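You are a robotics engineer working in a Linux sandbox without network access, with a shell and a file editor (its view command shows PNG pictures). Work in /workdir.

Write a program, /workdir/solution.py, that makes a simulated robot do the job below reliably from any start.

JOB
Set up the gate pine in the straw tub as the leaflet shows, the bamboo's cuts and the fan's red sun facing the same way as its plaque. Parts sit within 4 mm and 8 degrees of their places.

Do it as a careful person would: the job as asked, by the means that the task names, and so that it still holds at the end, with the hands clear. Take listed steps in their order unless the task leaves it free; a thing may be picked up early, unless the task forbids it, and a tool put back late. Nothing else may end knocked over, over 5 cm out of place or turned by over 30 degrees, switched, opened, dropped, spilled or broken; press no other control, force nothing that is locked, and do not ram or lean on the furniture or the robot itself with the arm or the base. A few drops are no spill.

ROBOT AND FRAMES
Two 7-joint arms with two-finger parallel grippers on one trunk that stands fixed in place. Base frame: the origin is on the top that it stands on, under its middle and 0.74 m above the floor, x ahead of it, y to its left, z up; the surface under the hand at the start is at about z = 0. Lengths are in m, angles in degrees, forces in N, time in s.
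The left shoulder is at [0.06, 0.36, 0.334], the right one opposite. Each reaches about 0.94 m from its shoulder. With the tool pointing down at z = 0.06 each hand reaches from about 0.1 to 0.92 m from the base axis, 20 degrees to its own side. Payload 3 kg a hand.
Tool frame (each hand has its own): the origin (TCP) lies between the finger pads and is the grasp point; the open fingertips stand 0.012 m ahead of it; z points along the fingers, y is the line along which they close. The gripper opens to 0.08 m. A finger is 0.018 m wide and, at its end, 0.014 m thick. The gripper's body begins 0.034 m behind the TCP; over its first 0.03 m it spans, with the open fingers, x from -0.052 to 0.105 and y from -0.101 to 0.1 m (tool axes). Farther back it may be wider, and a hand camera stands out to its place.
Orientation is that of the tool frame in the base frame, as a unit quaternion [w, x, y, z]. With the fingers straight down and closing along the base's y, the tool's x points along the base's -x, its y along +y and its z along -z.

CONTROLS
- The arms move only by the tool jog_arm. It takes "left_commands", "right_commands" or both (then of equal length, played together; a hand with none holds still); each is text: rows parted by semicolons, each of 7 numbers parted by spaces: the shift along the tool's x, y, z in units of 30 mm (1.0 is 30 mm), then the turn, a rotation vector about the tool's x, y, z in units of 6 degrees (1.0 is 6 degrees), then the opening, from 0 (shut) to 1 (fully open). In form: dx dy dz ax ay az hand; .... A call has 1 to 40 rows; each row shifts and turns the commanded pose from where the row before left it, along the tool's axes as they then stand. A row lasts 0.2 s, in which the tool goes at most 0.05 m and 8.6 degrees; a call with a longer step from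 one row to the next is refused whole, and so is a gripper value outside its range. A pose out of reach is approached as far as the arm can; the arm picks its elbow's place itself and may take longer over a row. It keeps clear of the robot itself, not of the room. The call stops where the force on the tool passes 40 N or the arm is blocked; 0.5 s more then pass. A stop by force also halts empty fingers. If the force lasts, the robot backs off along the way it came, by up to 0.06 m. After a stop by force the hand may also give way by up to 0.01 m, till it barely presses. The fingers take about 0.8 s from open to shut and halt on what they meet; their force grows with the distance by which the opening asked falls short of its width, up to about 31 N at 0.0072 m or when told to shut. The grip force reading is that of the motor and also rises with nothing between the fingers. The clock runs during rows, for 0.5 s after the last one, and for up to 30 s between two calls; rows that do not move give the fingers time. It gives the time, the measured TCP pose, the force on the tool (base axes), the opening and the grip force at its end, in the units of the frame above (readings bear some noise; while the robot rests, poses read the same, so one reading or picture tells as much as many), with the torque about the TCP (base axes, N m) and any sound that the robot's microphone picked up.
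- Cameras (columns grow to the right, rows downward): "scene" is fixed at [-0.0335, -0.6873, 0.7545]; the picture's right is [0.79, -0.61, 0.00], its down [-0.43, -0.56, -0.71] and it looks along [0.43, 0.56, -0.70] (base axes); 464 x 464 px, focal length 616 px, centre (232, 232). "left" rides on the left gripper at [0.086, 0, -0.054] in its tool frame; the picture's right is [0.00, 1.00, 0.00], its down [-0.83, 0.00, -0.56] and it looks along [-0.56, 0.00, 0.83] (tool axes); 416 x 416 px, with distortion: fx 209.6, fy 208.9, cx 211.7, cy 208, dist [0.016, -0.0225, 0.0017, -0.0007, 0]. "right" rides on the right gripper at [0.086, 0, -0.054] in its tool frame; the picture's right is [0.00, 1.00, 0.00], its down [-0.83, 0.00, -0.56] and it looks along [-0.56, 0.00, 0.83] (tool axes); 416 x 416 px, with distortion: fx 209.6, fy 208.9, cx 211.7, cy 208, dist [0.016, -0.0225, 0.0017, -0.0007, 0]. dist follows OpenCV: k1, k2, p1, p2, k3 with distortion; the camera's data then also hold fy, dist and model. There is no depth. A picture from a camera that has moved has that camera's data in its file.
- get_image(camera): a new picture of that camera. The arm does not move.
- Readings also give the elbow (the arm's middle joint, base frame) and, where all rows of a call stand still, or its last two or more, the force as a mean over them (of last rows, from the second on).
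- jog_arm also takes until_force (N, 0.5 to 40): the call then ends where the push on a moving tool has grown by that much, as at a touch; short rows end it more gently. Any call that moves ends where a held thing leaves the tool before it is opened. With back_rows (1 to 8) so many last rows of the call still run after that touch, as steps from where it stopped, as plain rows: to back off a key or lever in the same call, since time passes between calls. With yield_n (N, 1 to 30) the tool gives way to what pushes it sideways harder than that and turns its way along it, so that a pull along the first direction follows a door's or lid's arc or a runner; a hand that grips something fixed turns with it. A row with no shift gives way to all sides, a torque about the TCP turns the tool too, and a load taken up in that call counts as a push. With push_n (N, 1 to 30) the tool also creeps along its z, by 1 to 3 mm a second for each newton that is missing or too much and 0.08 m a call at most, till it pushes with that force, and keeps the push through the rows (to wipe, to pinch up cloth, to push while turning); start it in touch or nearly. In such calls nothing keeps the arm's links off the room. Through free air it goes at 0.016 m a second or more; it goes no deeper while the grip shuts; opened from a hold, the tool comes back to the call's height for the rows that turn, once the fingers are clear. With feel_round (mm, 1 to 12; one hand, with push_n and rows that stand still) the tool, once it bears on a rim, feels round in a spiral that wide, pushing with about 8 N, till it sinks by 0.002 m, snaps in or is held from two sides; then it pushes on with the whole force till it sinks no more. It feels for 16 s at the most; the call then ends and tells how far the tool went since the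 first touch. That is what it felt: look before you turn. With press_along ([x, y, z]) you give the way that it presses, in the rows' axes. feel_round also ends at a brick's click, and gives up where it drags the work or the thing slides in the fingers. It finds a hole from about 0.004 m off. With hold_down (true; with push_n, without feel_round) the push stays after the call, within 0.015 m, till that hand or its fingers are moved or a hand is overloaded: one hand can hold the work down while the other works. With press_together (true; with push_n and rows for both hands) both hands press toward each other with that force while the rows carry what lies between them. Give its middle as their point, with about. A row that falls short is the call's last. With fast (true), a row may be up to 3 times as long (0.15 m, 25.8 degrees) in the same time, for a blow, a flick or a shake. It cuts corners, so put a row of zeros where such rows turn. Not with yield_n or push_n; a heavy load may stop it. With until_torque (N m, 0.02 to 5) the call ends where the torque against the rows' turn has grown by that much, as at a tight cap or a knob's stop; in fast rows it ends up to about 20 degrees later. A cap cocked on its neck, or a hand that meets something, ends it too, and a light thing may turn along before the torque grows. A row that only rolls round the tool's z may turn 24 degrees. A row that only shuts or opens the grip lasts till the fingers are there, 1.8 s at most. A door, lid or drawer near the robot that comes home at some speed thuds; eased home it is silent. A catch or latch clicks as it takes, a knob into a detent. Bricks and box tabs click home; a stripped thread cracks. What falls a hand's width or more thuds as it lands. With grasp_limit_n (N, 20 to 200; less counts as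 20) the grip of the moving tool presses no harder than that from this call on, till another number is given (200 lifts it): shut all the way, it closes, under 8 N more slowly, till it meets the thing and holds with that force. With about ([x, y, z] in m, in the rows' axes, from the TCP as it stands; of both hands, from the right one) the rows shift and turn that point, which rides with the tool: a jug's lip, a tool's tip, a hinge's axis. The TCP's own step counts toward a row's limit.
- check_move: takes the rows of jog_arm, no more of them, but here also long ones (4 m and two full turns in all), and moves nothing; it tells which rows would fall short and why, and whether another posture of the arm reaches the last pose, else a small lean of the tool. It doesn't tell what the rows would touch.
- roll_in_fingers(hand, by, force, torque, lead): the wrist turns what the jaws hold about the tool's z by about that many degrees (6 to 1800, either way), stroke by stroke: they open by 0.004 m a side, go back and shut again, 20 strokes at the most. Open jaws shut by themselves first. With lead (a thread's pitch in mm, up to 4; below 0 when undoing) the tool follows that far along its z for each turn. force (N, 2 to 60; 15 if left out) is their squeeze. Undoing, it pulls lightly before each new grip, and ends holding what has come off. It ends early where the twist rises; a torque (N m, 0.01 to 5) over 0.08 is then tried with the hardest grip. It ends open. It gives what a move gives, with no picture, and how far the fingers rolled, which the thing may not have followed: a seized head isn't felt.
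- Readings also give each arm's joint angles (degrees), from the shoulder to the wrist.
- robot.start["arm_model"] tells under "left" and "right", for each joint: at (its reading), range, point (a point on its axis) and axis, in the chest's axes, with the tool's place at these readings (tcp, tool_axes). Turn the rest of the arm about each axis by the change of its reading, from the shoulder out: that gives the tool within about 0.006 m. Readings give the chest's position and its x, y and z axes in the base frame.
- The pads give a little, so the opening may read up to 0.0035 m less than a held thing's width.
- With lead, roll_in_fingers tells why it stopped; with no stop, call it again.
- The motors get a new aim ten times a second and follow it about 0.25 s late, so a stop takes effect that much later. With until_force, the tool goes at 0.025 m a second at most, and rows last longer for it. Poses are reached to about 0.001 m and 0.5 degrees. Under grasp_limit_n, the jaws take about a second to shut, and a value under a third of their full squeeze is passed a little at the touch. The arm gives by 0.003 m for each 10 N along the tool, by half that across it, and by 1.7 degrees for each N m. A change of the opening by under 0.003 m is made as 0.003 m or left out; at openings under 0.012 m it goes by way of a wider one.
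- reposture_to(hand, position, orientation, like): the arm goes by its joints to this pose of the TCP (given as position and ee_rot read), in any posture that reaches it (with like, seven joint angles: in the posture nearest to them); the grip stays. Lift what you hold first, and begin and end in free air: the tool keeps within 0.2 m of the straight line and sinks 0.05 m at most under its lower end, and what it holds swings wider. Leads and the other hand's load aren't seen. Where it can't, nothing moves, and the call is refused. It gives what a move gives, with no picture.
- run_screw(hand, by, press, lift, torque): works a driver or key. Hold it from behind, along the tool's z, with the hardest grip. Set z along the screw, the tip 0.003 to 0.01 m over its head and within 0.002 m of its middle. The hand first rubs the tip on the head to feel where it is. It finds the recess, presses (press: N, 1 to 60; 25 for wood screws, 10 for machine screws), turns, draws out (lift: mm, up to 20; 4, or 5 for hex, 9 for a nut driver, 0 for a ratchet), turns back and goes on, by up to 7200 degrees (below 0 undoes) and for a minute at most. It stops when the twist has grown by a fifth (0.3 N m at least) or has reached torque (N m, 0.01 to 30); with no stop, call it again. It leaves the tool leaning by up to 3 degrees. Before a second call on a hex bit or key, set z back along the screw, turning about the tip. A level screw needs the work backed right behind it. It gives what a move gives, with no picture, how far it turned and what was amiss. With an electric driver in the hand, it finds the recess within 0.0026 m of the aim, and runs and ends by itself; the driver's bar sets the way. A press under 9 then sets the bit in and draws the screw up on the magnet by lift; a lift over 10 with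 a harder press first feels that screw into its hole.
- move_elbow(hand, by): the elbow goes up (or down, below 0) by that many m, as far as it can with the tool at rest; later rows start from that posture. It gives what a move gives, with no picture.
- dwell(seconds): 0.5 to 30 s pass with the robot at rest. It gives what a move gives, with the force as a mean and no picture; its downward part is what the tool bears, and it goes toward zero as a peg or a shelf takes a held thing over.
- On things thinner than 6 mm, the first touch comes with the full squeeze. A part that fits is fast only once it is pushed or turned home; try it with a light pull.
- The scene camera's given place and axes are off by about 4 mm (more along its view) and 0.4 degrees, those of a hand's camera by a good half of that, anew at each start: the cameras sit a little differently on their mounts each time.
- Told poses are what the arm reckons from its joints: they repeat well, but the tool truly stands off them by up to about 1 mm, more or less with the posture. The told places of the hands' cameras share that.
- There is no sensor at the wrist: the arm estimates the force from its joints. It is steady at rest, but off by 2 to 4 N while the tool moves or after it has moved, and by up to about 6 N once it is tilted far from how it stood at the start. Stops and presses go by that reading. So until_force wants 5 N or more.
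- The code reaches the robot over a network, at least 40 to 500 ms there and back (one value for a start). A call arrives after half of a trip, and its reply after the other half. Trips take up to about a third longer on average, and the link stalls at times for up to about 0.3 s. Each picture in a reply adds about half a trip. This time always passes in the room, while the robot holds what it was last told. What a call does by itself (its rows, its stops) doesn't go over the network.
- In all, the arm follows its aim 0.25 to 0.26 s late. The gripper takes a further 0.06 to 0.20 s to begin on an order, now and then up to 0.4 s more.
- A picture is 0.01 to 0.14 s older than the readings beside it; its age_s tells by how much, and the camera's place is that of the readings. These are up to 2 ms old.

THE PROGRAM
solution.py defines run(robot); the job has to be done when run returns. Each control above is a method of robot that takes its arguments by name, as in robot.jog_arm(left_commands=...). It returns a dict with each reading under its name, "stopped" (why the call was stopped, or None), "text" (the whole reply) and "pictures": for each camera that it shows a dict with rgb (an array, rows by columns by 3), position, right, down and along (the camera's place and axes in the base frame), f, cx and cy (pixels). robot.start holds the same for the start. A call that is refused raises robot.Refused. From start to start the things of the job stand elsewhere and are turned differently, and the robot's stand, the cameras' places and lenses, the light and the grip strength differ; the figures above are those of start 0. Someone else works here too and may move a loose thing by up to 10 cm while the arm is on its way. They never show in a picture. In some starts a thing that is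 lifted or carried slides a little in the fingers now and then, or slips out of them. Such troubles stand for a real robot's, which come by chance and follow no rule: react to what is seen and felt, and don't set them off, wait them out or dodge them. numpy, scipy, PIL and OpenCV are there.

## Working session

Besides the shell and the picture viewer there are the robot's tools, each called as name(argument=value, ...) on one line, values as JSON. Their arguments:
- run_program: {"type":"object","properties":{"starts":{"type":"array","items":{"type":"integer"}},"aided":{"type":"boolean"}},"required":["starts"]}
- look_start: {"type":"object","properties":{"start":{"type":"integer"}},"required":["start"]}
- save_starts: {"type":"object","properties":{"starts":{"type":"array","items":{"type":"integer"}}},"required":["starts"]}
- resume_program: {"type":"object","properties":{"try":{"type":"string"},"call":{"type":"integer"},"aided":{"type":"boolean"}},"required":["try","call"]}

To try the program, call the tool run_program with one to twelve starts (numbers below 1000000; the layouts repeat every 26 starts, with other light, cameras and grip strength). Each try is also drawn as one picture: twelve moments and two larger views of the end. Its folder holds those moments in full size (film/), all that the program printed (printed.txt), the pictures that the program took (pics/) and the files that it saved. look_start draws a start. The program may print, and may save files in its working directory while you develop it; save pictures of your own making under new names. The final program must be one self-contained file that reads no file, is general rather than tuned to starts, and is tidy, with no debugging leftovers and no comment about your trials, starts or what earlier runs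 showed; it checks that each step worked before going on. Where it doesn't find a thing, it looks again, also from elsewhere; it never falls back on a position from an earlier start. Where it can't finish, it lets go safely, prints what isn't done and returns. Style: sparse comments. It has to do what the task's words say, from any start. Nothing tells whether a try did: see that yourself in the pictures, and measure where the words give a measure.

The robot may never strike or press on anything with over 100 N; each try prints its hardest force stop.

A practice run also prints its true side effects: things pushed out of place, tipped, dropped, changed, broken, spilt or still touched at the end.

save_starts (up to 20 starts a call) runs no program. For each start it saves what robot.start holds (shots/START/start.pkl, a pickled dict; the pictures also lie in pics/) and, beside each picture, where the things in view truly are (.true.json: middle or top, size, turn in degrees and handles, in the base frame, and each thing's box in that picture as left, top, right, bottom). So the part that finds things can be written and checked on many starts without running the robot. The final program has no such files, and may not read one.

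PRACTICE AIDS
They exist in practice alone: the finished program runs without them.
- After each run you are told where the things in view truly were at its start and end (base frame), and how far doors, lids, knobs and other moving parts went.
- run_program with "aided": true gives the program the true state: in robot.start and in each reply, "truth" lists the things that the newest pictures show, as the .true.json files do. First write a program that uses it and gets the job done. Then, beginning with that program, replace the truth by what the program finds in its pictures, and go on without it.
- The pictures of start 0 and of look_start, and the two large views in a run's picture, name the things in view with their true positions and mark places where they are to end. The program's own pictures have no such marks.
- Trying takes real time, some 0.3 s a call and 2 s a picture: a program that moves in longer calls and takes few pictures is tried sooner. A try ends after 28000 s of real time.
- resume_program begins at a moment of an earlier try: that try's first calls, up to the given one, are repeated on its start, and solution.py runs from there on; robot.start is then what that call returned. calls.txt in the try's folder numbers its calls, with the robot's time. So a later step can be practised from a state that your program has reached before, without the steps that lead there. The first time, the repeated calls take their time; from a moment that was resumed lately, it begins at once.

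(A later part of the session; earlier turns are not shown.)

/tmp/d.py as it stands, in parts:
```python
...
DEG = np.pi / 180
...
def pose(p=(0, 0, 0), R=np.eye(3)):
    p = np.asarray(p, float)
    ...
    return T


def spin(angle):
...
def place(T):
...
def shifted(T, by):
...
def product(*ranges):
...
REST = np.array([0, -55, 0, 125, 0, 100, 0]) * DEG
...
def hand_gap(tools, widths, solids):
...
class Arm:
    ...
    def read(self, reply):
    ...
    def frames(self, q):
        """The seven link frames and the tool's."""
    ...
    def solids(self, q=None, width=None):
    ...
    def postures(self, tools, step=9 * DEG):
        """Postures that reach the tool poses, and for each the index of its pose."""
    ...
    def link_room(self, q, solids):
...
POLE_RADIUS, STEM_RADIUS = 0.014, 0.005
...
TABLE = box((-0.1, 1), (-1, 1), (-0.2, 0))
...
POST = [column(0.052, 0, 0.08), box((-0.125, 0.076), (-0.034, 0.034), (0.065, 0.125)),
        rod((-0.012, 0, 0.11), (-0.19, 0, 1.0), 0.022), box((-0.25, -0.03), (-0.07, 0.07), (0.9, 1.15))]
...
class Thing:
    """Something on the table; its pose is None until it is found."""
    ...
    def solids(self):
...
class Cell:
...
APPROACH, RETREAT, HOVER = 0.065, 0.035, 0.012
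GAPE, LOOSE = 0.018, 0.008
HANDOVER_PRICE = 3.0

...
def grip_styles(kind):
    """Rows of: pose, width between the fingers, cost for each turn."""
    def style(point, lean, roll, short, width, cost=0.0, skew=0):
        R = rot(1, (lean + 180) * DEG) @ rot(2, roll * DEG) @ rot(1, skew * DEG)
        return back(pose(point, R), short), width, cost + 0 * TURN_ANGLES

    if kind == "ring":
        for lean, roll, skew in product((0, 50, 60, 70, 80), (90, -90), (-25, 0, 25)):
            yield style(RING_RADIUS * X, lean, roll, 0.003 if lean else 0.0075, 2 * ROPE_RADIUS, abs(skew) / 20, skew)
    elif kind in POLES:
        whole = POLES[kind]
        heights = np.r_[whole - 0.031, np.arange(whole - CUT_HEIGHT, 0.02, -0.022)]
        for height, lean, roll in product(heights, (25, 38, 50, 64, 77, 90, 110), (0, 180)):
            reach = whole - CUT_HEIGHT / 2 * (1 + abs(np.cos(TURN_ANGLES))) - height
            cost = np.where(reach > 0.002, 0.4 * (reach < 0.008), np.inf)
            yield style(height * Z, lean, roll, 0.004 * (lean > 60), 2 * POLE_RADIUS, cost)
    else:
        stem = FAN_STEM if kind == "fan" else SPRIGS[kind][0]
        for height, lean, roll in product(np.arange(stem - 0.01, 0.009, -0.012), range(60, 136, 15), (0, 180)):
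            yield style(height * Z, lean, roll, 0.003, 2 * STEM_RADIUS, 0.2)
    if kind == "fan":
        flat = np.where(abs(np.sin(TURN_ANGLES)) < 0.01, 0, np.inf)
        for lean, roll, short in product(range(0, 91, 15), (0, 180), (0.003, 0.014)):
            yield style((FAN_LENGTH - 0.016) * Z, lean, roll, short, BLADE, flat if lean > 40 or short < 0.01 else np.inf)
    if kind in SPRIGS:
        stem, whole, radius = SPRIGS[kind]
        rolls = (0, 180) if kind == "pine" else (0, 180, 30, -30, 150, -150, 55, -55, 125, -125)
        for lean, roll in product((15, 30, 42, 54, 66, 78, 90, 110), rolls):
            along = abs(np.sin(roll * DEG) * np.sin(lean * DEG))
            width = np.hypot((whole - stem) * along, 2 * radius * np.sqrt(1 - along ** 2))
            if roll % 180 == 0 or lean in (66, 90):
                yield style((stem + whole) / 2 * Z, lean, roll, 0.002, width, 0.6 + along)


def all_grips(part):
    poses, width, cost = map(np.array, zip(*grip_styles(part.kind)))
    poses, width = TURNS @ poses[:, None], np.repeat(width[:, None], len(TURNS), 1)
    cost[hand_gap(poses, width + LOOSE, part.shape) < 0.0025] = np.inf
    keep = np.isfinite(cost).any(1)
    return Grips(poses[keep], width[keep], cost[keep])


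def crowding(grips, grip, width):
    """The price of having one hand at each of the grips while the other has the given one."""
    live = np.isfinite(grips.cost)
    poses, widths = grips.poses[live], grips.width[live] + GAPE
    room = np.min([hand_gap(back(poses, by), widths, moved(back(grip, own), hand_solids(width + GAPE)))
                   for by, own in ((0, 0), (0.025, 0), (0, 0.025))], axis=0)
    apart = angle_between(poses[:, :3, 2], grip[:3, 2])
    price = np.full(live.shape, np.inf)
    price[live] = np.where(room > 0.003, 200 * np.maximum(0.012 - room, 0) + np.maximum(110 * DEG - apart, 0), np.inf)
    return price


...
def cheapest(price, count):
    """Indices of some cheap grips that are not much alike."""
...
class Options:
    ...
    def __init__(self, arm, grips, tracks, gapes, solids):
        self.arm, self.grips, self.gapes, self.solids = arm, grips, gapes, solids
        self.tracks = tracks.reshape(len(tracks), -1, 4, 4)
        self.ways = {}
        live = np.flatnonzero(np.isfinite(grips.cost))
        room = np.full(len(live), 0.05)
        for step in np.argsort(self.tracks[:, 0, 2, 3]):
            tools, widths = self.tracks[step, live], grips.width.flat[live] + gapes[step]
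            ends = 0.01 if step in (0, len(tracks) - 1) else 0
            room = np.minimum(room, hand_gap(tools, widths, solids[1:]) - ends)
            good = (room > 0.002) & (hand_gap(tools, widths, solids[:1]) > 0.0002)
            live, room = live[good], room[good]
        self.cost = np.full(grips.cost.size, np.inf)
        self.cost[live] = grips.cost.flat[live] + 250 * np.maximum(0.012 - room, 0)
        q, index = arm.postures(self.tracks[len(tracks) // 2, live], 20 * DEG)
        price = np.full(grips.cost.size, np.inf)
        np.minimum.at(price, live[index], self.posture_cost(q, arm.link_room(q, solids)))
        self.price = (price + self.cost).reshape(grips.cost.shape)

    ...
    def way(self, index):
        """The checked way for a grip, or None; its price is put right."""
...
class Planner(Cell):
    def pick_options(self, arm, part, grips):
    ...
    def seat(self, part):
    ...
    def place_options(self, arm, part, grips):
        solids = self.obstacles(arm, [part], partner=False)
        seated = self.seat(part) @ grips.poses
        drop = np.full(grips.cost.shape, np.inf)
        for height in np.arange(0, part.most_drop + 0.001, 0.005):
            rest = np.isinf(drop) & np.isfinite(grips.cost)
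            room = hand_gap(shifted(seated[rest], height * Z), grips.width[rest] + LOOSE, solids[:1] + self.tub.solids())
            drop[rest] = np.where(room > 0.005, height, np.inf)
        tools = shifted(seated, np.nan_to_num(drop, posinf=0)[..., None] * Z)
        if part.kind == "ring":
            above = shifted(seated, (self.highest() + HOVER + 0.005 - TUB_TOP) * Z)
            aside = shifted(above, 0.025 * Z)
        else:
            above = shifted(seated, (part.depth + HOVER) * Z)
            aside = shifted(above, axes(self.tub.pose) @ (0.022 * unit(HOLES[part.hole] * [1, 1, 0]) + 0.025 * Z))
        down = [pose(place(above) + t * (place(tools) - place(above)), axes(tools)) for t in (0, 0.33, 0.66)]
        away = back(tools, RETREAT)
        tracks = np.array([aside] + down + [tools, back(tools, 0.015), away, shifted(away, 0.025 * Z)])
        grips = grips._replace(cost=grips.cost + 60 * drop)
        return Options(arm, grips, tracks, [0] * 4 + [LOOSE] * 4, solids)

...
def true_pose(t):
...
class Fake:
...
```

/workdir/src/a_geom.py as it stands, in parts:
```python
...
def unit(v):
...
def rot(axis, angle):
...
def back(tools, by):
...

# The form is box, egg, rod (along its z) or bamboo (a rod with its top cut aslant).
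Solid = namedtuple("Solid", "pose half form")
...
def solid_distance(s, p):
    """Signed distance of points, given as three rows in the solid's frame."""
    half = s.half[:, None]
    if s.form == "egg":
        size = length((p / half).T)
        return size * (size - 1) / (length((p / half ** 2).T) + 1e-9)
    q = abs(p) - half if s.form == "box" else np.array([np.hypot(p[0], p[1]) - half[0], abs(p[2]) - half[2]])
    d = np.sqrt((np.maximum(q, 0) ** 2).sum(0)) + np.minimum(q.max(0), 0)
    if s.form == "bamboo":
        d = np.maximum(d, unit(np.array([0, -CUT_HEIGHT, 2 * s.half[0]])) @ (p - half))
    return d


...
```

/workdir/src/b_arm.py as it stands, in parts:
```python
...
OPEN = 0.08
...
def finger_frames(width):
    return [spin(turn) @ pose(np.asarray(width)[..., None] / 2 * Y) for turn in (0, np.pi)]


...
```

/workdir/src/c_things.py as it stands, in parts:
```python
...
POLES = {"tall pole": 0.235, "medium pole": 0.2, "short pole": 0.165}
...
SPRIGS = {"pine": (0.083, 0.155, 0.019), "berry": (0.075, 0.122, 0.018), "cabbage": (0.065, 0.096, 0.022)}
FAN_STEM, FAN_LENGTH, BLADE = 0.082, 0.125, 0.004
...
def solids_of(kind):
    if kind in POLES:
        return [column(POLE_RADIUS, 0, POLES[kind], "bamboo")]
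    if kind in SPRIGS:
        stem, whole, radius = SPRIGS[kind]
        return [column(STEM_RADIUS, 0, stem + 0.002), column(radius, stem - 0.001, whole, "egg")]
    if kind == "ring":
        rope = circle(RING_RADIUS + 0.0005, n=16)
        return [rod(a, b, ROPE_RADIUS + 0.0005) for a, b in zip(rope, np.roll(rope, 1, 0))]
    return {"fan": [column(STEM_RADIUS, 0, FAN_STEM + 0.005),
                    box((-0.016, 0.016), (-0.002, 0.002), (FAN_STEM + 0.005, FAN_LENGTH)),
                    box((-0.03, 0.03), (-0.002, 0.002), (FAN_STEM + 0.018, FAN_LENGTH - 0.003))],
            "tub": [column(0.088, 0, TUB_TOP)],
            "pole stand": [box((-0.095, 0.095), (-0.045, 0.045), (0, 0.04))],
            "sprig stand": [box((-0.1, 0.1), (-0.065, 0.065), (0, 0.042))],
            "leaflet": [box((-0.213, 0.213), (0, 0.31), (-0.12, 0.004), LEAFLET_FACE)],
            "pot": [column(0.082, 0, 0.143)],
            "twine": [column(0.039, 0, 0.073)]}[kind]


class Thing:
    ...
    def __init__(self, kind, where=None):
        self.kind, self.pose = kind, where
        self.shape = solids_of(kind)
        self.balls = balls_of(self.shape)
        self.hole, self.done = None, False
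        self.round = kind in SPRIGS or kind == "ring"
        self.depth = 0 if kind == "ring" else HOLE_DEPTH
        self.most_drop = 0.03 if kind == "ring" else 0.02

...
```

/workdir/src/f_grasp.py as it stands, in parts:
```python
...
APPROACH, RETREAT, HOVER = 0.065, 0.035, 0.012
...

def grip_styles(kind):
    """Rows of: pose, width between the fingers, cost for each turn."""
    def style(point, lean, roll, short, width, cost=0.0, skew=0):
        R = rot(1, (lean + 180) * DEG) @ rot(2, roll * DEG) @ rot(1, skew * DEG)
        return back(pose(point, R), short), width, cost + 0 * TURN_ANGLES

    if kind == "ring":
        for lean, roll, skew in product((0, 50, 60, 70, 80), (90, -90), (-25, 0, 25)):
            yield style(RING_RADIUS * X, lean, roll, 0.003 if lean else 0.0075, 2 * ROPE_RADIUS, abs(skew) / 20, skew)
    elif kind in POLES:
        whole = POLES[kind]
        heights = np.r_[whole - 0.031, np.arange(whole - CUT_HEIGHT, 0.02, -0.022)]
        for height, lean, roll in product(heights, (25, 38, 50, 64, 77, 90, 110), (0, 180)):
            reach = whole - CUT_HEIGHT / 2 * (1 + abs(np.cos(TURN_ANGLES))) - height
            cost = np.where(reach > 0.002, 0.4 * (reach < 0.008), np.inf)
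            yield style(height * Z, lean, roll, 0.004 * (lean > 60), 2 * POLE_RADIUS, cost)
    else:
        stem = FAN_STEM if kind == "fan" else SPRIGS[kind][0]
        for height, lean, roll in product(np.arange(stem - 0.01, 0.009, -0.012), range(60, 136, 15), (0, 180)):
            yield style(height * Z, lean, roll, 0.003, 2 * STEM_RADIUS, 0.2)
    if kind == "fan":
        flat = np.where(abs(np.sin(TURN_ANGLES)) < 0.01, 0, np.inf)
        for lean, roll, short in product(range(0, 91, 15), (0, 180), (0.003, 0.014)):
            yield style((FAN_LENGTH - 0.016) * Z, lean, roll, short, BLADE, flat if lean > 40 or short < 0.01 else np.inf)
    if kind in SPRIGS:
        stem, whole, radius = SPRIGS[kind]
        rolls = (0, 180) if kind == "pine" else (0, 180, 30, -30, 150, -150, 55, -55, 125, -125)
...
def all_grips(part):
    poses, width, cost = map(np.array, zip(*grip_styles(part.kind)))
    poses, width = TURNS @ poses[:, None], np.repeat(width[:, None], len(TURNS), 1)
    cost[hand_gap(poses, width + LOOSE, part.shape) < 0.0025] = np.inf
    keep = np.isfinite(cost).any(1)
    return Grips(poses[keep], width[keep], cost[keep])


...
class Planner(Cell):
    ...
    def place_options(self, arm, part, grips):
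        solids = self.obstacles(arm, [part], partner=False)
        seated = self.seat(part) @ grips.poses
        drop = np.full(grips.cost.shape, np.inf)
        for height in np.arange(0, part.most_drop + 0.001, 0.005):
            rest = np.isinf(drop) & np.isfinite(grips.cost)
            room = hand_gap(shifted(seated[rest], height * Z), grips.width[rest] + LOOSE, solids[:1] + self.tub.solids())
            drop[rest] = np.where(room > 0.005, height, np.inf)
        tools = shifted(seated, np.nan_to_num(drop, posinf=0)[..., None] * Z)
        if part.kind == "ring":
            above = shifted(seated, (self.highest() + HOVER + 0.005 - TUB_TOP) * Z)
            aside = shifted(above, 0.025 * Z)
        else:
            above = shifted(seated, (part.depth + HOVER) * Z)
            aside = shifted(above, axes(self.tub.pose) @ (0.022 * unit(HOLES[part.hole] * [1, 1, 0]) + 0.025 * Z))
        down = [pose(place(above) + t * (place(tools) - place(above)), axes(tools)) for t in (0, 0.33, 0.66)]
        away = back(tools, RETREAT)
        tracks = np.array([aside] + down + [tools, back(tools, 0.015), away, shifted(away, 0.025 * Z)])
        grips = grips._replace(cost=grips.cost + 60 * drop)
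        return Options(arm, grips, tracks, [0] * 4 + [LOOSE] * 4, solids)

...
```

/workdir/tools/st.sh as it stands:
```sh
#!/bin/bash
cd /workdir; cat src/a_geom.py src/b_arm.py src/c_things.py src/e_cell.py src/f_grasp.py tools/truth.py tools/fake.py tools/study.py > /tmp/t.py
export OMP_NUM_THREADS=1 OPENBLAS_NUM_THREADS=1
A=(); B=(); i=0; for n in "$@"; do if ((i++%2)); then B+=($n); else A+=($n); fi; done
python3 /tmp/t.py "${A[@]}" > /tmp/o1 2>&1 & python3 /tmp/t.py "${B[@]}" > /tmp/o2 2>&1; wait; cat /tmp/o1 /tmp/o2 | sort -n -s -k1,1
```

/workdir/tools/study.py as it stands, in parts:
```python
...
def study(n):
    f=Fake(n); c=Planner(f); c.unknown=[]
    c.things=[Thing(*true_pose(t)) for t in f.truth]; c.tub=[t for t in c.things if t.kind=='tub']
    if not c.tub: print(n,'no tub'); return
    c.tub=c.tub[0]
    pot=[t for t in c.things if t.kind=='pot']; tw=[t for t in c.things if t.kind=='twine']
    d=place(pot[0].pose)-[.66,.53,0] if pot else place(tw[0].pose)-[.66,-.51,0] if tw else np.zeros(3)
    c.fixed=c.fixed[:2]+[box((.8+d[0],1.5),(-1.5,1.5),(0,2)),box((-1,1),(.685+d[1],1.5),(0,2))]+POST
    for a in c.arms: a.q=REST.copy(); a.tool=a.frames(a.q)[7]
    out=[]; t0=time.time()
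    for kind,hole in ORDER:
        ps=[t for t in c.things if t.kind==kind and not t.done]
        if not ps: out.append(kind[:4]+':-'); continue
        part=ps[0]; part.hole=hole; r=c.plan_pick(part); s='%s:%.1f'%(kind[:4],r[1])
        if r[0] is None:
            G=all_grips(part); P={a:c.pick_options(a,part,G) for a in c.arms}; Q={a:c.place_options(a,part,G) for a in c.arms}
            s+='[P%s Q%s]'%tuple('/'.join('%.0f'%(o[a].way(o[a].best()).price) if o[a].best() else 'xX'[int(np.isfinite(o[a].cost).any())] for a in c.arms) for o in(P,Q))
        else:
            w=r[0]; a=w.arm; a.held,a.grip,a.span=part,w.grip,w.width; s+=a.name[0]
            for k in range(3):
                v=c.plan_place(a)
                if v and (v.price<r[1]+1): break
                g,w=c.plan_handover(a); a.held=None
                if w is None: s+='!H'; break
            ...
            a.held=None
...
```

View /tmp/m.png

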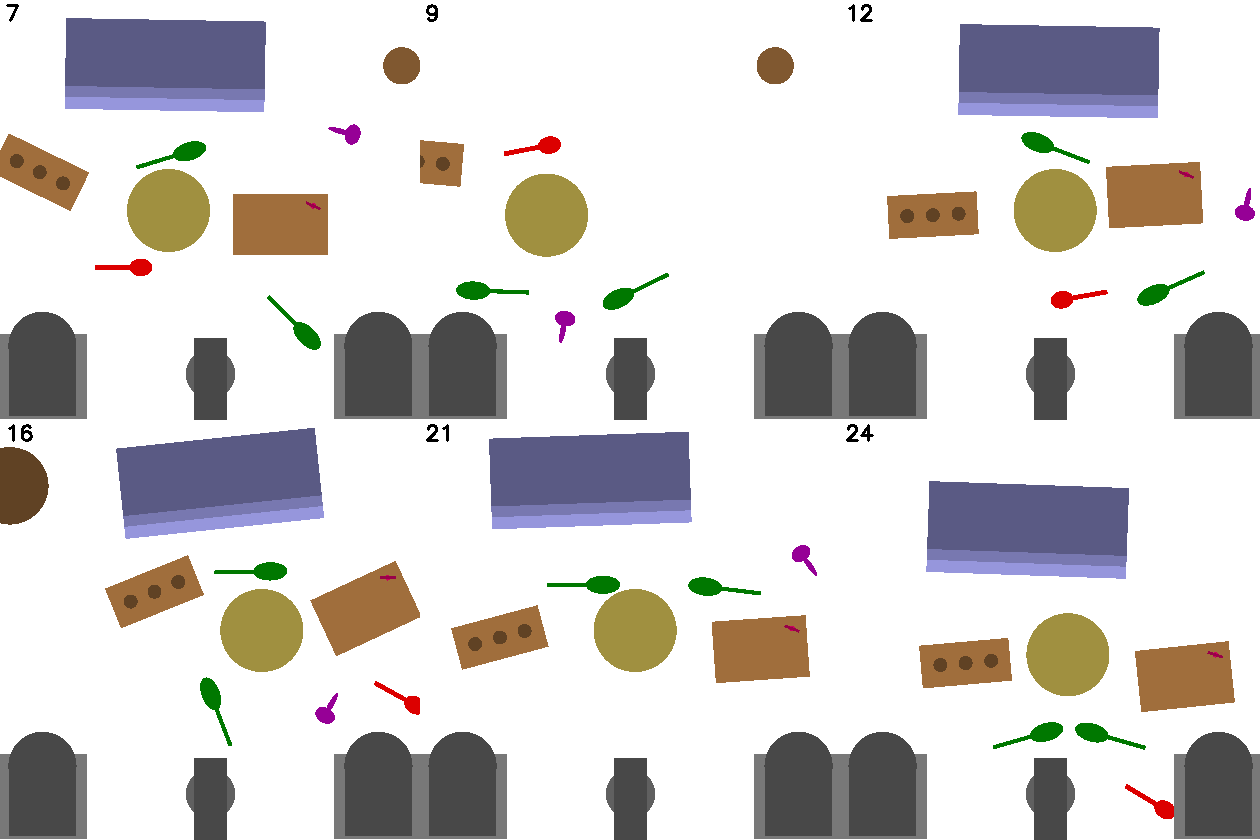

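```bash
cd /workdir && python3 - <<'EOF'
s=open('/workdir/src/f_grasp.py').read()
a=s.index('        rolls = (0, 180) if kind == "pine"'); b=s.index("def all_grips")
s=s[:a]+'''        square = product((15, 30, 42, 54, 66, 78, 90, 110), (0, 180), (0,))
        for lean, roll, skew in np.vstack([square, product((68, 90, 112), (0, 180), (-52, -30, 30, 52))]):
            along = abs(np.sin(skew * DEG) * np.sin(lean * DEG))
            width = np.hypot((whole - stem) * along, 2 * radius * np.sqrt(1 - along ** 2))
            yield style((stem + whole) / 2 * Z, lean, roll + skew, 0.002, width, 0.6 + along * (6 if kind == "pine" else 2))


'''+s[b:]
open('/workdir/src/f_grasp.py','w').write(s)
EOF
tools/st.sh 7 9 12 16; cat src/a_geom.py src/b_arm.py src/c_things.py src/e_cell.py src/f_grasp.py tools/truth.py tools/fake.py tools/top.py > /tmp/d.py; python3 /tmp/d.py 20 2 1 && echo drawn; python3 tools/sum.py | awk '/^== 20 /,/^== 21 /' | grep -E "tub|leaflet|stand"
```

```text
7 tall:0.9l medi:2.8l shor:5.3l ring:8.1rl pine:7.9l pine:3.2l fan:2.9r cabb:2.3r berr:7.0lr 29s
9 tall:0.9l medi:3.9l shor:3.7l ring:9.5lr pine:inf[PX/x Q1/2] pine:1.7l fan:- cabb:2.4r berr:8.1r 39s
12 tall:1.2l medi:2.6r shor:3.9l ring:7.9rl pine:inf[Px/x Q1/1] pine:2.5l fan:3.8r cabb:4.5r berr:5.4lr 36s
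16 tall:1.2l medi:1.7l shor:5.3l ring:8.9rl pine:1.6l pine:13.3r fan:5.3l cabb:6.0l berr:8.4r 47s
drawn
   leaflet [0.578, 0.072, 0.133] [0.42, 0.193, 0.265] -89.0 0
   pole stand [0.354, 0.316, 0.02] [0.19, 0.09, 0.04] -60.0 0
   straw tub [0.18, 0.037, 0.038] [0.174, 0.18, 0.075] -116.0 0
```

```bash
cd /workdir && cat > tools/dbg1.py <<'EOF'
import sys
def setup(n,done):
    f=Fake(n); c=Planner(f); c.unknown=[]
    c.things=[Thing(*true_pose(t)) for t in f.truth]; c.tub=[t for t in c.things if t.kind=='tub'][0]
    for a in c.arms: a.q=REST.copy(); a.tool=a.frames(a.q)[7]
    for kind,hole in done:
        p=[t for t in c.things if t.kind==kind and not t.done][0]; p.hole=hole; p.pose=c.seat(p); p.done=True
    return c
ORDER=[('tall pole',)*2,('medium pole',)*2,('short pole',)*2,('ring',)*2,('pine','left pine'),('pine','right pine'),('fan',)*2,('cabbage',)*2,('berry',)*2]
def blockers(c,part,tools,G,gape,top=12):
    live=np.argwhere(np.isfinite(G.cost)); T=tools[tuple(live.T)]; W=G.width[tuple(live.T)]+gape
    groups={'table':[TABLE],'post':POST,'bases':c.left.base+c.right.base}
    for i,t in enumerate(c.things):
        if t is not part: groups[t.kind+str(i)]=t.solids()
    R={k:hand_gap(T,W,v) for k,v in groups.items()}; tot=np.min([v+(.004 if k=='table' else 0) for k,v in R.items()],0)
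    for k in np.argsort(-tot)[:top]:
        g=G.poses[tuple(live[k])]
        print(live[k],'p',np.round(place(g)*1000),'lean %.0f'%(np.arccos(-g[2,2])/DEG),'camz %.1f'%g[2,0],'toolz',np.round(T[k,:3,2],2),{n:round(float(v[k])*1000) for n,v in R.items() if v[k]<.008})
c=setup(20,ORDER[:6]); part=[t for t in c.things if t.kind=='fan'][0]; part.hole='fan'; G=all_grips(part)
for d in (0,.02): print(d); blockers(c,part,shifted(c.seat(part)@G.poses,d*Z),G,LOOSE,8)
c=setup(12,ORDER[:4]); part=[t for t in c.things if t.kind=='pine'][0]; G=all_grips(part); print(place(part.pose)); blockers(c,part,part.pose@G.poses,G,GAPE,8)
c=setup(9,ORDER[:4]); part=[t for t in c.things if t.kind=='pine'][0]; G=all_grips(part); print(place(part.pose)); blockers(c,part,part.pose@G.poses,G,GAPE,5)
EOF
cat src/a_geom.py src/b_arm.py src/c_things.py src/e_cell.py src/f_grasp.py tools/truth.py tools/fake.py tools/dbg1.py > /tmp/d.py; python3 /tmp/d.py; python3 tools/mos.py /tmp/m.png 3 1.1 0 runs/009_start30/pics/{007_left,016_right}.png runs/009_start46/pics/007_left.png
```

```text
0
[75  0] p [ 10.   0. 119.] lean 45 camz 0.7 toolz [ 0.31  0.64 -0.71] {'post': 7, 'pine6': 6}
[77  0] p [ 10.   0. 119.] lean 45 camz -0.7 toolz [ 0.31  0.64 -0.71] {'post': 7, 'pine6': 6}
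[81  0] p [ 12.   0. 116.] lean 60 camz -0.9 toolz [ 0.38  0.78 -0.5 ] {'post': 3}
[79  0] p [ 12.   0. 116.] lean 60 camz 0.9 toolz [ 0.38  0.78 -0.5 ] {'post': 3}
[78  0] p [  3.   0. 110.] lean 60 camz 0.9 toolz [ 0.38  0.78 -0.5 ] {'post': 3, 'pine6': 1}
[80  0] p [  3.   0. 110.] lean 60 camz -0.9 toolz [ 0.38  0.78 -0.5 ] {'post': 3, 'pine6': 1}
[85  0] p [ 14.   0. 113.] lean 75 camz -1.0 toolz [ 0.42  0.87 -0.26] {'post': 0}
[83  0] p [ 14.   0. 113.] lean 75 camz 1.0 toolz [ 0.42  0.87 -0.26] {'post': 0}
0.02
[75  0] p [ 10.   0. 119.] lean 45 camz 0.7 toolz [ 0.31  0.64 -0.71] {}
[77  0] p [ 10.   0. 119.] lean 45 camz -0.7 toolz [ 0.31  0.64 -0.71] {}
[71  0] p [  1.   0. 112.] lean 15 camz -0.3 toolz [ 0.11  0.23 -0.97] {}
[70  0] p [  1.   0. 112.] lean 15 camz 0.3 toolz [ 0.11  0.23 -0.97] {}
[76  0] p [  2.   0. 111.] lean 45 camz -0.7 toolz [ 0.31  0.64 -0.71] {}
[74  0] p [  2.   0. 111.] lean 45 camz 0.7 toolz [ 0.31  0.64 -0.71] {}
[72  0] p [  2.   0. 112.] lean 30 camz 0.5 toolz [ 0.22  0.45 -0.87] {'pine6': 8}
[73  0] p [  2.   0. 112.] lean 30 camz -0.5 toolz [ 0.22  0.45 -0.87] {'pine6': 8}
[ 0.45322648 -0.08335248  0.019     ]
[74  9] p [  0.   2. 120.] lean 68 camz -0.8 toolz [-0.13 -0.35 -0.93] {'table': -1, 'leaflet10': 1}
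[75 10] p [ -0.   2. 120.] lean 68 camz -0.6 toolz [-0.28 -0.29 -0.91] {'table': -3}
[79  8] p [  0.   2. 119.] lean 90 camz 0.6 toolz [ 0.16 -0.06 -0.98] {'table': 2, 'tub0': 2, 'leaflet10': 1}
[78  8] p [  0.   2. 119.] lean 90 camz 0.9 toolz [ 0.16 -0.06 -0.98] {'table': 1, 'tub0': 1}
[83 11] p [ -1.   2. 119.] lean 90 camz -0.6 toolz [-0.32  0.12 -0.94] {'table': -4, 'tub0': 6, 'leaflet10': 5}
[75 11] p [ -1.   2. 120.] lean 68 camz -0.6 toolz [-0.43 -0.24 -0.87] {'table': 3, 'leaflet10': 0}
[78  9] p [  0.   2. 119.] lean 90 camz 0.9 toolz [ 0. -0. -1.] {'leaflet10': 0}
[86  9] p [  0.   2. 118.] lean 112 camz 0.8 toolz [ 0.13  0.35 -0.93] {'table': -1, 'tub0': -1, 'leaflet10': -1}
[0.17429529 0.21854721 0.019     ]
[80 10] p [ -0.   2. 119.] lean 90 camz -0.6 toolz [-0.17  0.01 -0.98] {'table': 2, 'bases': 6}
[46  7] p [ 1.  3. 13.] lean 90 camz -1.0 toolz [ 0.34 -0.01 -0.94] {'table': 1, 'bases': 6}
[45  7] p [ 1.  3. 13.] lean 90 camz 1.0 toolz [ 0.34 -0.01 -0.94] {'table': 1, 'bases': 4}
[48  7] p [ 1.  3. 12.] lean 105 camz -1.0 toolz [ 0.34  0.25 -0.91] {'table': 0, 'tub0': 5}
[47  7] p [ 1.  3. 12.] lean 105 camz 1.0 toolz [ 0.34  0.25 -0.91] {'table': 0, 'tub0': 5}
```

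View /tmp/m.png

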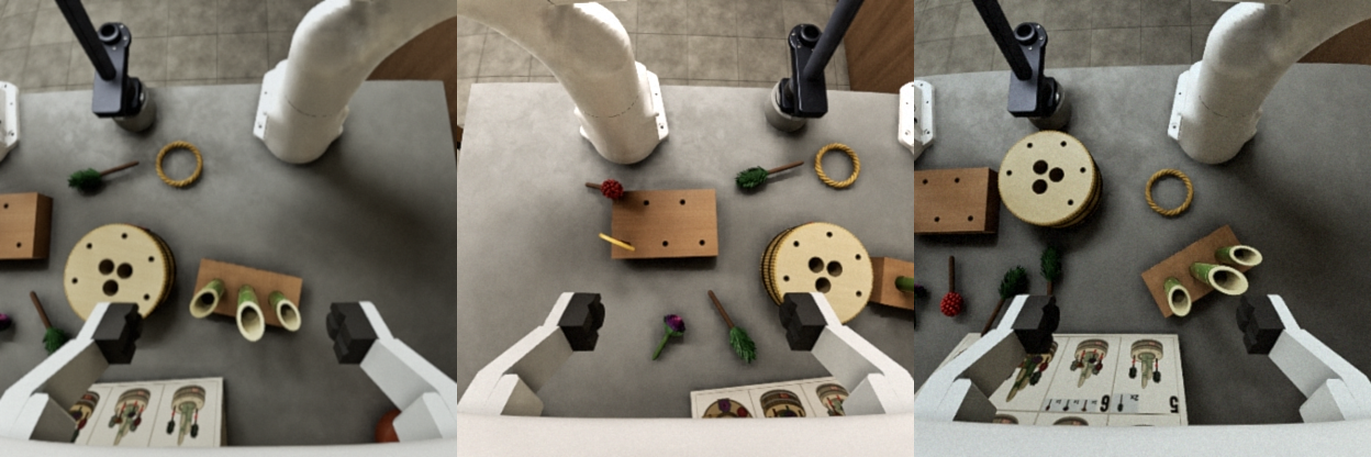

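```bash
cd /workdir && python3 - <<'EOF'
s=open('/workdir/src/a_geom.py').read()
s=s.replace("# The form is box, egg, rod (along its z) or bamboo (a rod with its top cut aslant).","# The form is box, rod (along its z), pill (a rod with rounded ends) or bamboo (a rod with its top cut aslant).")
a=s.index("    half = s.half[:, None]"); b=s.index('    if s.form == "bamboo"')
s=s[:a]+'''    half, corner = s.half[:, None], s.half.min() * (s.form == "pill")
    q = abs(p) - half if s.form == "box" else np.array([np.hypot(p[0], p[1]), abs(p[2])]) - half[1:] + corner
    d = np.sqrt((np.maximum(q, 0) ** 2).sum(0)) + np.minimum(q.max(0), 0) - corner
'''+s[b:]
open('/workdir/src/a_geom.py','w').write(s)
s=open('/workdir/src/c_things.py').read()
s=s.replace('"egg"','"pill"')
open('/workdir/src/c_things.py','w').write(s)
s=open('/workdir/src/f_grasp.py').read()
a=s.index('        square = product('); b=s.index("def all_grips")
s=s[:a]+'''        middle, half = (stem + whole) / 2 * Z, (whole - stem) / 2
        for lean, roll in product((15, 30, 42, 54, 66, 78, 90, 110), (0, 180)):
            yield style(middle, lean, roll, 0.002, 2 * radius, 0.6)
        for skew, roll, tilt in product((-58, -44, -28, 28, 44, 58), (0, 180), (0, 13, 26)):
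            extra = max(half - radius, 0) * abs(np.sin(skew * DEG))
            yield style(middle, 90, roll + skew, 0.002, 2 * (radius + extra), 1.5 + 200 * extra, tilt)


'''+s[b:]
s=s.replace("def style(point, lean, roll, short, width, cost=0.0, skew=0):","def style(point, lean, roll, short, width, cost=0.0, tilt=0):").replace("rot(1, skew * DEG)\n","rot(1, tilt * DEG)\n")
s=s.replace("for lean, roll, skew in product((0, 50","for lean, roll, tilt in product((0, 50").replace("abs(skew) / 20, skew)","abs(tilt) / 20, tilt)")
s=s.replace('''            room = hand_gap(shifted(seated[rest], height * Z), grips.width[rest] + LOOSE, solids[:1] + self.tub.solids())
            drop[rest] = np.where(room > 0.005, height, np.inf)
''','''            room = hand_gap(shifted(seated[rest], height * Z), grips.width[rest] + LOOSE, solids)
            drop[rest] = np.where(room > (0.002 if part.kind in POLES else 0.006), height, np.inf)
''')
s=s.replace('''        away = back(tools, RETREAT)
        tracks = np.array([aside] + down + [tools, back(tools, 0.015), away, shifted(away, 0.025 * Z)])
''','''        out = -tools[..., :3, 2]
        out = np.where(place(grips.poses)[..., 2:] > part.stem, unit(out + 1.5 * Z), out)
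        away = [shifted(tools, out * by) for by in (0, 0.015, RETREAT)]
        tracks = np.array([aside] + down + away + [shifted(away[-1], 0.025 * Z)])
''')
s=s.replace('''        stem = FAN_STEM if kind == "fan" else SPRIGS[kind][0]
        for height, lean, roll in product(np.arange(stem - 0.01,''','''        for height, lean, roll in product(np.arange(part.stem - 0.01,''')
s=s.replace("def grip_styles(kind):","def grip_styles(part):").replace("zip(*grip_styles(part.kind))","zip(*grip_styles(part))").replace('''    if kind == "ring":
        for lean''','''    kind = part.kind
    if kind == "ring":
        for lean''')
open('/workdir/src/f_grasp.py','w').write(s)
s=open('/workdir/src/c_things.py').read()
s=s.replace("        self.depth =",'''        self.stem = SPRIGS[kind][0] if kind in SPRIGS else FAN_STEM if kind == "fan" else np.inf
        self.depth =''')
open('/workdir/src/c_things.py','w').write(s)
s=open('/workdir/src/b_arm.py').read()
s=s.replace("pose(np.asarray(width)[..., None] / 2 * Y)","pose(np.minimum(width, OPEN)[..., None] / 2 * Y)")
open('/workdir/src/b_arm.py','w').write(s)
s=open('/workdir/tools/study.py').read()
s=s.replace("    for kind,hole in ORDER:","    for kind,hole in (ORDER if n<100 else [ORDER[0],ORDER[2],ORDER[1]]):").replace("f=Fake(n);","f=Fake(n%100);")
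open('/workdir/tools/study.py','w').write(s)
EOF
python3 -c "
import numpy as np
exec(open('/workdir/src/a_geom.py').read())
R=rot(1,270*DEG)@rot(1,13*DEG); print('camera dir toward approach side (x>0 is up when lying):',R[:,0])"
tools/st.sh 7 9 12 16 20 $(seq 100 125)
```

```text
camera dir toward approach side (x>0 is up when lying): [0.22495105 0.         0.97437006]
7 tall:0.9l medi:2.8l shor:5.3l ring:8.1rl pine:8.1l pine:3.1l fan:2.8l cabb:2.3r berr:7.0lr 49s
9 tall:0.9l medi:3.9l shor:3.7l ring:9.5lr pine:inf[PX/X Q1/4] pine:2.5l fan:- cabb:2.4r berr:7.4l 42s
12 tall:1.2l medi:2.6r shor:3.9l ring:7.9rl pine:9.3l pine:2.5l fan:3.8l cabb:4.4r berr:5.6lr 47s
16 tall:1.2l medi:1.7l shor:5.3l ring:inf[P2/1 Qx/x] pine:2.3l pine:10.3r fan:4.5l cabb:5.6l berr:8.8lr 58s
20 tall:0.9l medi:2.9r shor:inf[P0/1 Qx/x] ring:8.0rl pine:2.3r pine:3.5l fan:3.6l cabb:5.0r berr:5.8r 28s
100 tall:0.9l shor:6.1lr medi:3.2l 6s
101 tall:0.9l shor:4.9lr medi:2.1l 6s
102 tall:1.0l shor:4.2lr medi:2.1l 6s
103 tall:2.4l shor:7.0lrl medi:2.0l 10s
104 tall:0.9l shor:4.4lr medi:3.8l 7s
105 tall:1.0l shor:4.3lr medi:3.5l 6s
106 tall:0.9l shor:4.7lr medi:4.2r 7s
107 tall:0.9l shor:4.3lr medi:4.5l 6s
108 tall:0.9l shor:4.2lr medi:3.2l 6s
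109 tall:0.9l shor:4.6lr medi:5.5l 8s
110 tall:1.6l shor:4.0lr medi:2.5l 6s
111 tall:0.9l shor:4.4lr medi:4.1r 7s
112 tall:1.2l shor:4.5lr medi:3.6r 7s
113 tall:1.5l shor:4.8r medi:3.0r 4s
114 tall:1.9r shor:5.0lr medi:2.3l 6s
115 tall:2.0r shor:4.1lr medi:2.2l 7s
116 tall:1.2l shor:4.9l medi:2.2r 4s
117 tall:1.6l shor:- medi:1.6r 3s
118 tall:1.7r shor:4.5r medi:3.0l 5s
119 tall:1.4l shor:4.3lr medi:3.3r 7s
120 tall:0.9l shor:7.6lr medi:4.4r 6s
121 tall:0.8l shor:4.5lr medi:4.1r 8s
122 tall:1.1l shor:4.7lr medi:3.7r 6s
123 tall:1.9r shor:5.2lr medi:2.3l 7s
124 tall:1.8r shor:4.7lr medi:2.9r 7s
125 tall:1.1l shor:4.0lr medi:2.6l 6s
```

```bash
cd /workdir && python3 - <<'EOF'
s=open('/workdir/src/f_grasp.py').read()
a=s.index("        drop = np.full(grips.cost.shape, np.inf)"); b=s.index('        if part.kind == "ring":\n            above')
s=s[:a]+'''        live, drop = np.isfinite(grips.cost), np.zeros(grips.cost.shape)
        heights = np.arange(0, part.most_drop + 0.001, 0.005)
        room = np.array([hand_gap(shifted(seated[live], h * Z), grips.width[live] + LOOSE, solids) for h in heights])
        drop[live] = heights[(DROP_PRICE * heights[:, None] + pinch(room)).argmin(0)]
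        tools = shifted(seated, drop[..., None] * Z)
'''+s[b:]
s=s.replace("grips.cost + 60 * drop","grips.cost + DROP_PRICE * drop").replace("HANDOVER_PRICE = 3.0","HANDOVER_PRICE, DROP_PRICE = 3.0, 60.0")
s=s.replace("def crowding(",'''def pinch(room):
    """The price of having little room."""
    return np.where(room > 0.002, 2.5 * np.maximum(1 - room / 0.014, 0) ** 2 * 2, np.inf)


def crowding(''').replace("2.5 * np.maximum(1 - room / 0.014, 0) ** 2 * 2","5 * np.maximum(1 - room / 0.014, 0) ** 2")
s=s.replace("np.where(room > 0.003, 200 * np.maximum(0.012 - room, 0) + np.maximum(110 * DEG - apart, 0), np.inf)","pinch(room) + np.maximum(110 * DEG - apart, 0)")
s=s.replace("grips.cost.flat[live] + 250 * np.maximum(0.012 - room, 0)","grips.cost.flat[live] + pinch(room)")
s=s.replace("product((0, 50, 60, 70, 80), (90, -90), (-25, 0, 25))","product((0, 56, 64, 72, 80), (90, -90), (-20, 0, 20))")
open('/workdir/src/f_grasp.py','w').write(s)
s=open('/workdir/tools/dbg1.py').read()
s=s[:s.index("c=setup(20")]+'''
def show(c,part,n=6,pick=False):
    G=all_grips(part)
    for a in c.arms:
        Q=(c.pick_options if pick else c.place_options)(a,part,G); print(a.name,'hand-feasible',np.isfinite(Q.cost).sum(),'rough',np.isfinite(Q.price).sum())
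        for i in list(cheapest(Q.price,n)):
            p0=Q.price[i]; w=Q.way(i); g=G.poses[i]; k=np.ravel_multi_index(i,Q.price.shape)
            print('  ',i[0],i[1],np.round(place(g)*1000),'lean %.0f'%(np.arccos(-g[2,2])/DEG),'rough %.1f'%p0,'hand %.1f'%Q.cost[k],'full %.1f'%Q.price[i],'z',np.round(Q.tracks[4,k,2,3],3),'rooms',[int(1000*hand_gap(Q.tracks[s,k],G.width[i]+Q.gapes[s],Q.solids[1:])) for s in range(len(Q.gapes))])
'''
open('/workdir/tools/dbg1.py','w').write(s)
EOF
cat src/a_geom.py src/b_arm.py src/c_things.py src/e_cell.py src/f_grasp.py tools/truth.py tools/fake.py tools/dbg1.py > /tmp/d.py; cat >> /tmp/d.py <<'EOF'
for n in (16,4):
    c=setup(n,ORDER[:3]); part=[t for t in c.things if t.kind=='ring'][0]; part.hole='ring'; show(c,part,4)
c=setup(9,ORDER[:4]); part=[t for t in c.things if t.kind=='pine'][0]; show(c,part,4,True)
G=all_grips(part); a=c.right; Q=c.pick_options(a,part,G); live=np.flatnonzero(np.isfinite(Q.cost))
for a in c.arms:
    q,i=a.postures(Q.tracks[3,live]); print(a.name,len(q),a.link_room(q,Q.solids).max(initial=-1), np.round(place(Q.tracks[3,live[:3]]),3))
EOF
python3 /tmp/d.py
```

```text
left hand-feasible 56 rough 50
   18 27 [ -0. -48.   1.] lean 72 rough 4.0 hand 3.3 full 5.7 z 0.112 rooms [49, 49, 28, 7, 6, 13, 21, 38]
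   9 15 [-41.  24.   1.] lean 64 rough 4.4 hand 3.8 full 4.5 z 0.113 rooms [35, 20, 6, 6, 5, 7, 13, 34]
   15 27 [ -0. -48.   1.] lean 72 rough 4.0 hand 3.3 full 5.7 z 0.112 rooms [49, 49, 28, 7, 6, 13, 21, 38]
   9 27 [ -0. -48.   1.] lean 64 rough 4.7 hand 4.0 full 4.8 z 0.108 rooms [49, 49, 30, 5, 4, 12, 21, 34]
right hand-feasible 58 rough 55
   9 15 [-41.  24.   1.] lean 64 rough 4.4 hand 3.8 full 4.4 z 0.113 rooms [35, 20, 6, 6, 5, 7, 13, 34]
   12 15 [-41.  24.   1.] lean 64 rough 4.4 hand 3.8 full 4.4 z 0.113 rooms [35, 20, 6, 6, 5, 7, 13, 34]
   18 27 [ -0. -48.   1.] lean 72 rough 5.7 hand 3.3 full inf z 0.112 rooms [49, 49, 28, 7, 6, 13, 21, 38]
   8 15 [-42.  23.   1.] lean 66 rough 5.0 hand 4.4 full 4.9 z 0.113 rooms [36, 23, 8, 7, 6, 9, 14, 31]
left hand-feasible 86 rough 86
   15 15 [-41.  24.   1.] lean 72 rough 3.6 hand 3.1 full 3.8 z 0.112 rooms [33, 19, 8, 8, 6, 13, 21, 35]
   9 15 [-41.  24.   1.] lean 64 rough 4.0 hand 3.5 full 4.1 z 0.108 rooms [35, 20, 6, 6, 5, 12, 21, 34]
   18 3 [41. 24.  1.] lean 72 rough 3.8 hand 3.1 full 4.5 z 0.112 rooms [33, 19, 8, 8, 6, 13, 21, 38]
   15 3 [41. 24.  1.] lean 72 rough 3.8 hand 3.1 full 4.5 z 0.112 rooms [33, 19, 8, 8, 6, 13, 21, 38]
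right hand-feasible 86 rough 86
   18 3 [41. 24.  1.] lean 72 rough 3.8 hand 3.1 full 3.9 z 0.112 rooms [33, 19, 8, 8, 6, 13, 21, 38]
   12 3 [41. 24.  1.] lean 64 rough 4.2 hand 3.5 full 4.1 z 0.108 rooms [35, 20, 6, 6, 5, 12, 21, 34]
   18 27 [ -0. -48.   1.] lean 72 rough 4.2 hand 3.3 full 3.9 z 0.112 rooms [49, 49, 28, 7, 6, 13, 21, 38]
   12 15 [-41.  24.   1.] lean 64 rough 4.4 hand 3.5 full 5.7 z 0.108 rooms [35, 20, 6, 6, 5, 12, 21, 34]
left hand-feasible 148 rough 51
   0 10 [-1.  3. 62.] lean 75 rough 2.8 hand 0.2 full inf z 0.057 rooms [39, 20, 17, 15, 17, 41]
   54 10 [ -0.   2. 119.] lean 78 rough 3.0 hand 0.6 full inf z 0.056 rooms [49, 49, 49, 49, 49, 49]
   1 10 [-1.  3. 62.] lean 75 rough 2.8 hand 0.2 full inf z 0.057 rooms [39, 20, 17, 15, 17, 41]
   55 10 [ -0.   2. 119.] lean 78 rough 3.0 hand 0.6 full inf z 0.056 rooms [49, 49, 49, 49, 49, 49]
right hand-feasible 1 rough 1
   94 10 [ -1.   2. 119.] lean 77 rough 11.4 hand 7.8 full inf z 0.056 rooms [24, 21, 13, 8, 8, 12]
left 0 -1.0 [[0.18  0.338 0.021]]
right 4 0.033849665760993956 [[0.18  0.338 0.021]]
```

```bash
cd /workdir && python3 - <<'EOF'
s=open('/workdir/src/f_grasp.py').read()
s=s.replace("GAPE, LOOSE = 0.018, 0.008","GAPE, LOOSE = 0.014, 0.008")
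s=s.replace('''            yield style(height * Z, lean, roll, 0.003, 2 * STEM_RADIUS, 0.2)
''','''            yield style(height * Z, lean, roll, 0.003, 2 * STEM_RADIUS, 0.2)
            if height < 0.03 or height > part.stem - 0.02 or kind == "fan":
                yield style(height * Z, lean, roll, 0.0075, 2 * STEM_RADIUS, 1.0)
''')
open('/workdir/src/f_grasp.py','w').write(s)
EOF
cat src/a_geom.py src/b_arm.py src/c_things.py src/e_cell.py src/f_grasp.py tools/truth.py tools/fake.py tools/dbg1.py > /tmp/d.py; cat >> /tmp/d.py <<'EOF'
c=setup(9,ORDER[:4]); part=[t for t in c.things if t.kind=='pine'][0]
for r in (0,3,6):
    part.pose=part.pose@spin(3*DEG); show(c,part,3,True)
EOF
python3 /tmp/d.py
```

```text
left hand-feasible 182 rough 51
   3 10 [-1.  3. 62.] lean 75 rough 2.5 hand 0.2 full inf z 0.057 rooms [34, 18, 16, 14, 15, 36]
   4 10 [-1.  3. 62.] lean 75 rough 2.5 hand 0.2 full inf z 0.057 rooms [34, 18, 16, 14, 15, 36]
   78 10 [ -0.   2. 119.] lean 90 rough 2.9 hand 0.6 full inf z 0.056 rooms [49, 49, 49, 49, 49, 49]
right hand-feasible 4 rough 3
   59 6 [ 4.  6. 11.] lean 105 rough 2.5 hand 1.2 full 3.2 z 0.06 rooms [42, 29, 17, 11, 30, 42]
   39 7 [ 2.  7. 23.] lean 105 rough 4.8 hand 2.8 full 3.9 z 0.061 rooms [42, 36, 19, 5, 30, 30]
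   59 7 [ 2.  7. 11.] lean 105 rough 5.6 hand 3.4 full 4.0 z 0.061 rooms [49, 37, 18, 4, 38, 42]
left hand-feasible 181 rough 63
   3 10 [-1.  3. 62.] lean 75 rough 2.2 hand 0.2 full inf z 0.057 rooms [28, 17, 15, 14, 14, 31]
   4 10 [-1.  3. 62.] lean 75 rough 2.2 hand 0.2 full inf z 0.057 rooms [28, 17, 15, 14, 14, 31]
   75 9 [  0.   2. 120.] lean 66 rough 3.0 hand 0.6 full inf z 0.056 rooms [49, 49, 49, 49, 49, 49]
right hand-feasible 6 rough 4
   43 6 [ 3.  6. 21.] lean 120 rough 2.7 hand 2.0 full 2.7 z 0.06 rooms [36, 18, 12, 7, 26, 43]
   63 6 [3. 6. 9.] lean 120 rough 3.0 hand 2.3 full 3.0 z 0.06 rooms [37, 24, 17, 6, 29, 49]
   55 7 [ 3.  7. 13.] lean 90 rough 3.4 hand 2.7 full 3.4 z 0.061 rooms [15, 18, 20, 6, 21, 21]
left hand-feasible 191 rough 66
   3 10 [-1.  3. 62.] lean 75 rough 1.9 hand 0.2 full inf z 0.057 rooms [23, 15, 14, 13, 13, 26]
   4 10 [-1.  3. 62.] lean 75 rough 2.0 hand 0.2 full inf z 0.057 rooms [23, 15, 14, 13, 13, 26]
   74 9 [  0.   2. 120.] lean 66 rough 2.6 hand 0.6 full inf z 0.056 rooms [49, 49, 49, 49, 49, 49]
right hand-feasible 4 rough 2
   43 6 [ 3.  6. 21.] lean 120 rough 5.0 hand 4.3 full 5.0 z 0.06 rooms [38, 20, 14, 2, 27, 43]
   41 6 [ 3.  6. 21.] lean 120 rough 5.0 hand 4.3 full 5.0 z 0.06 rooms [24, 16, 13, 2, 11, 15]
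```

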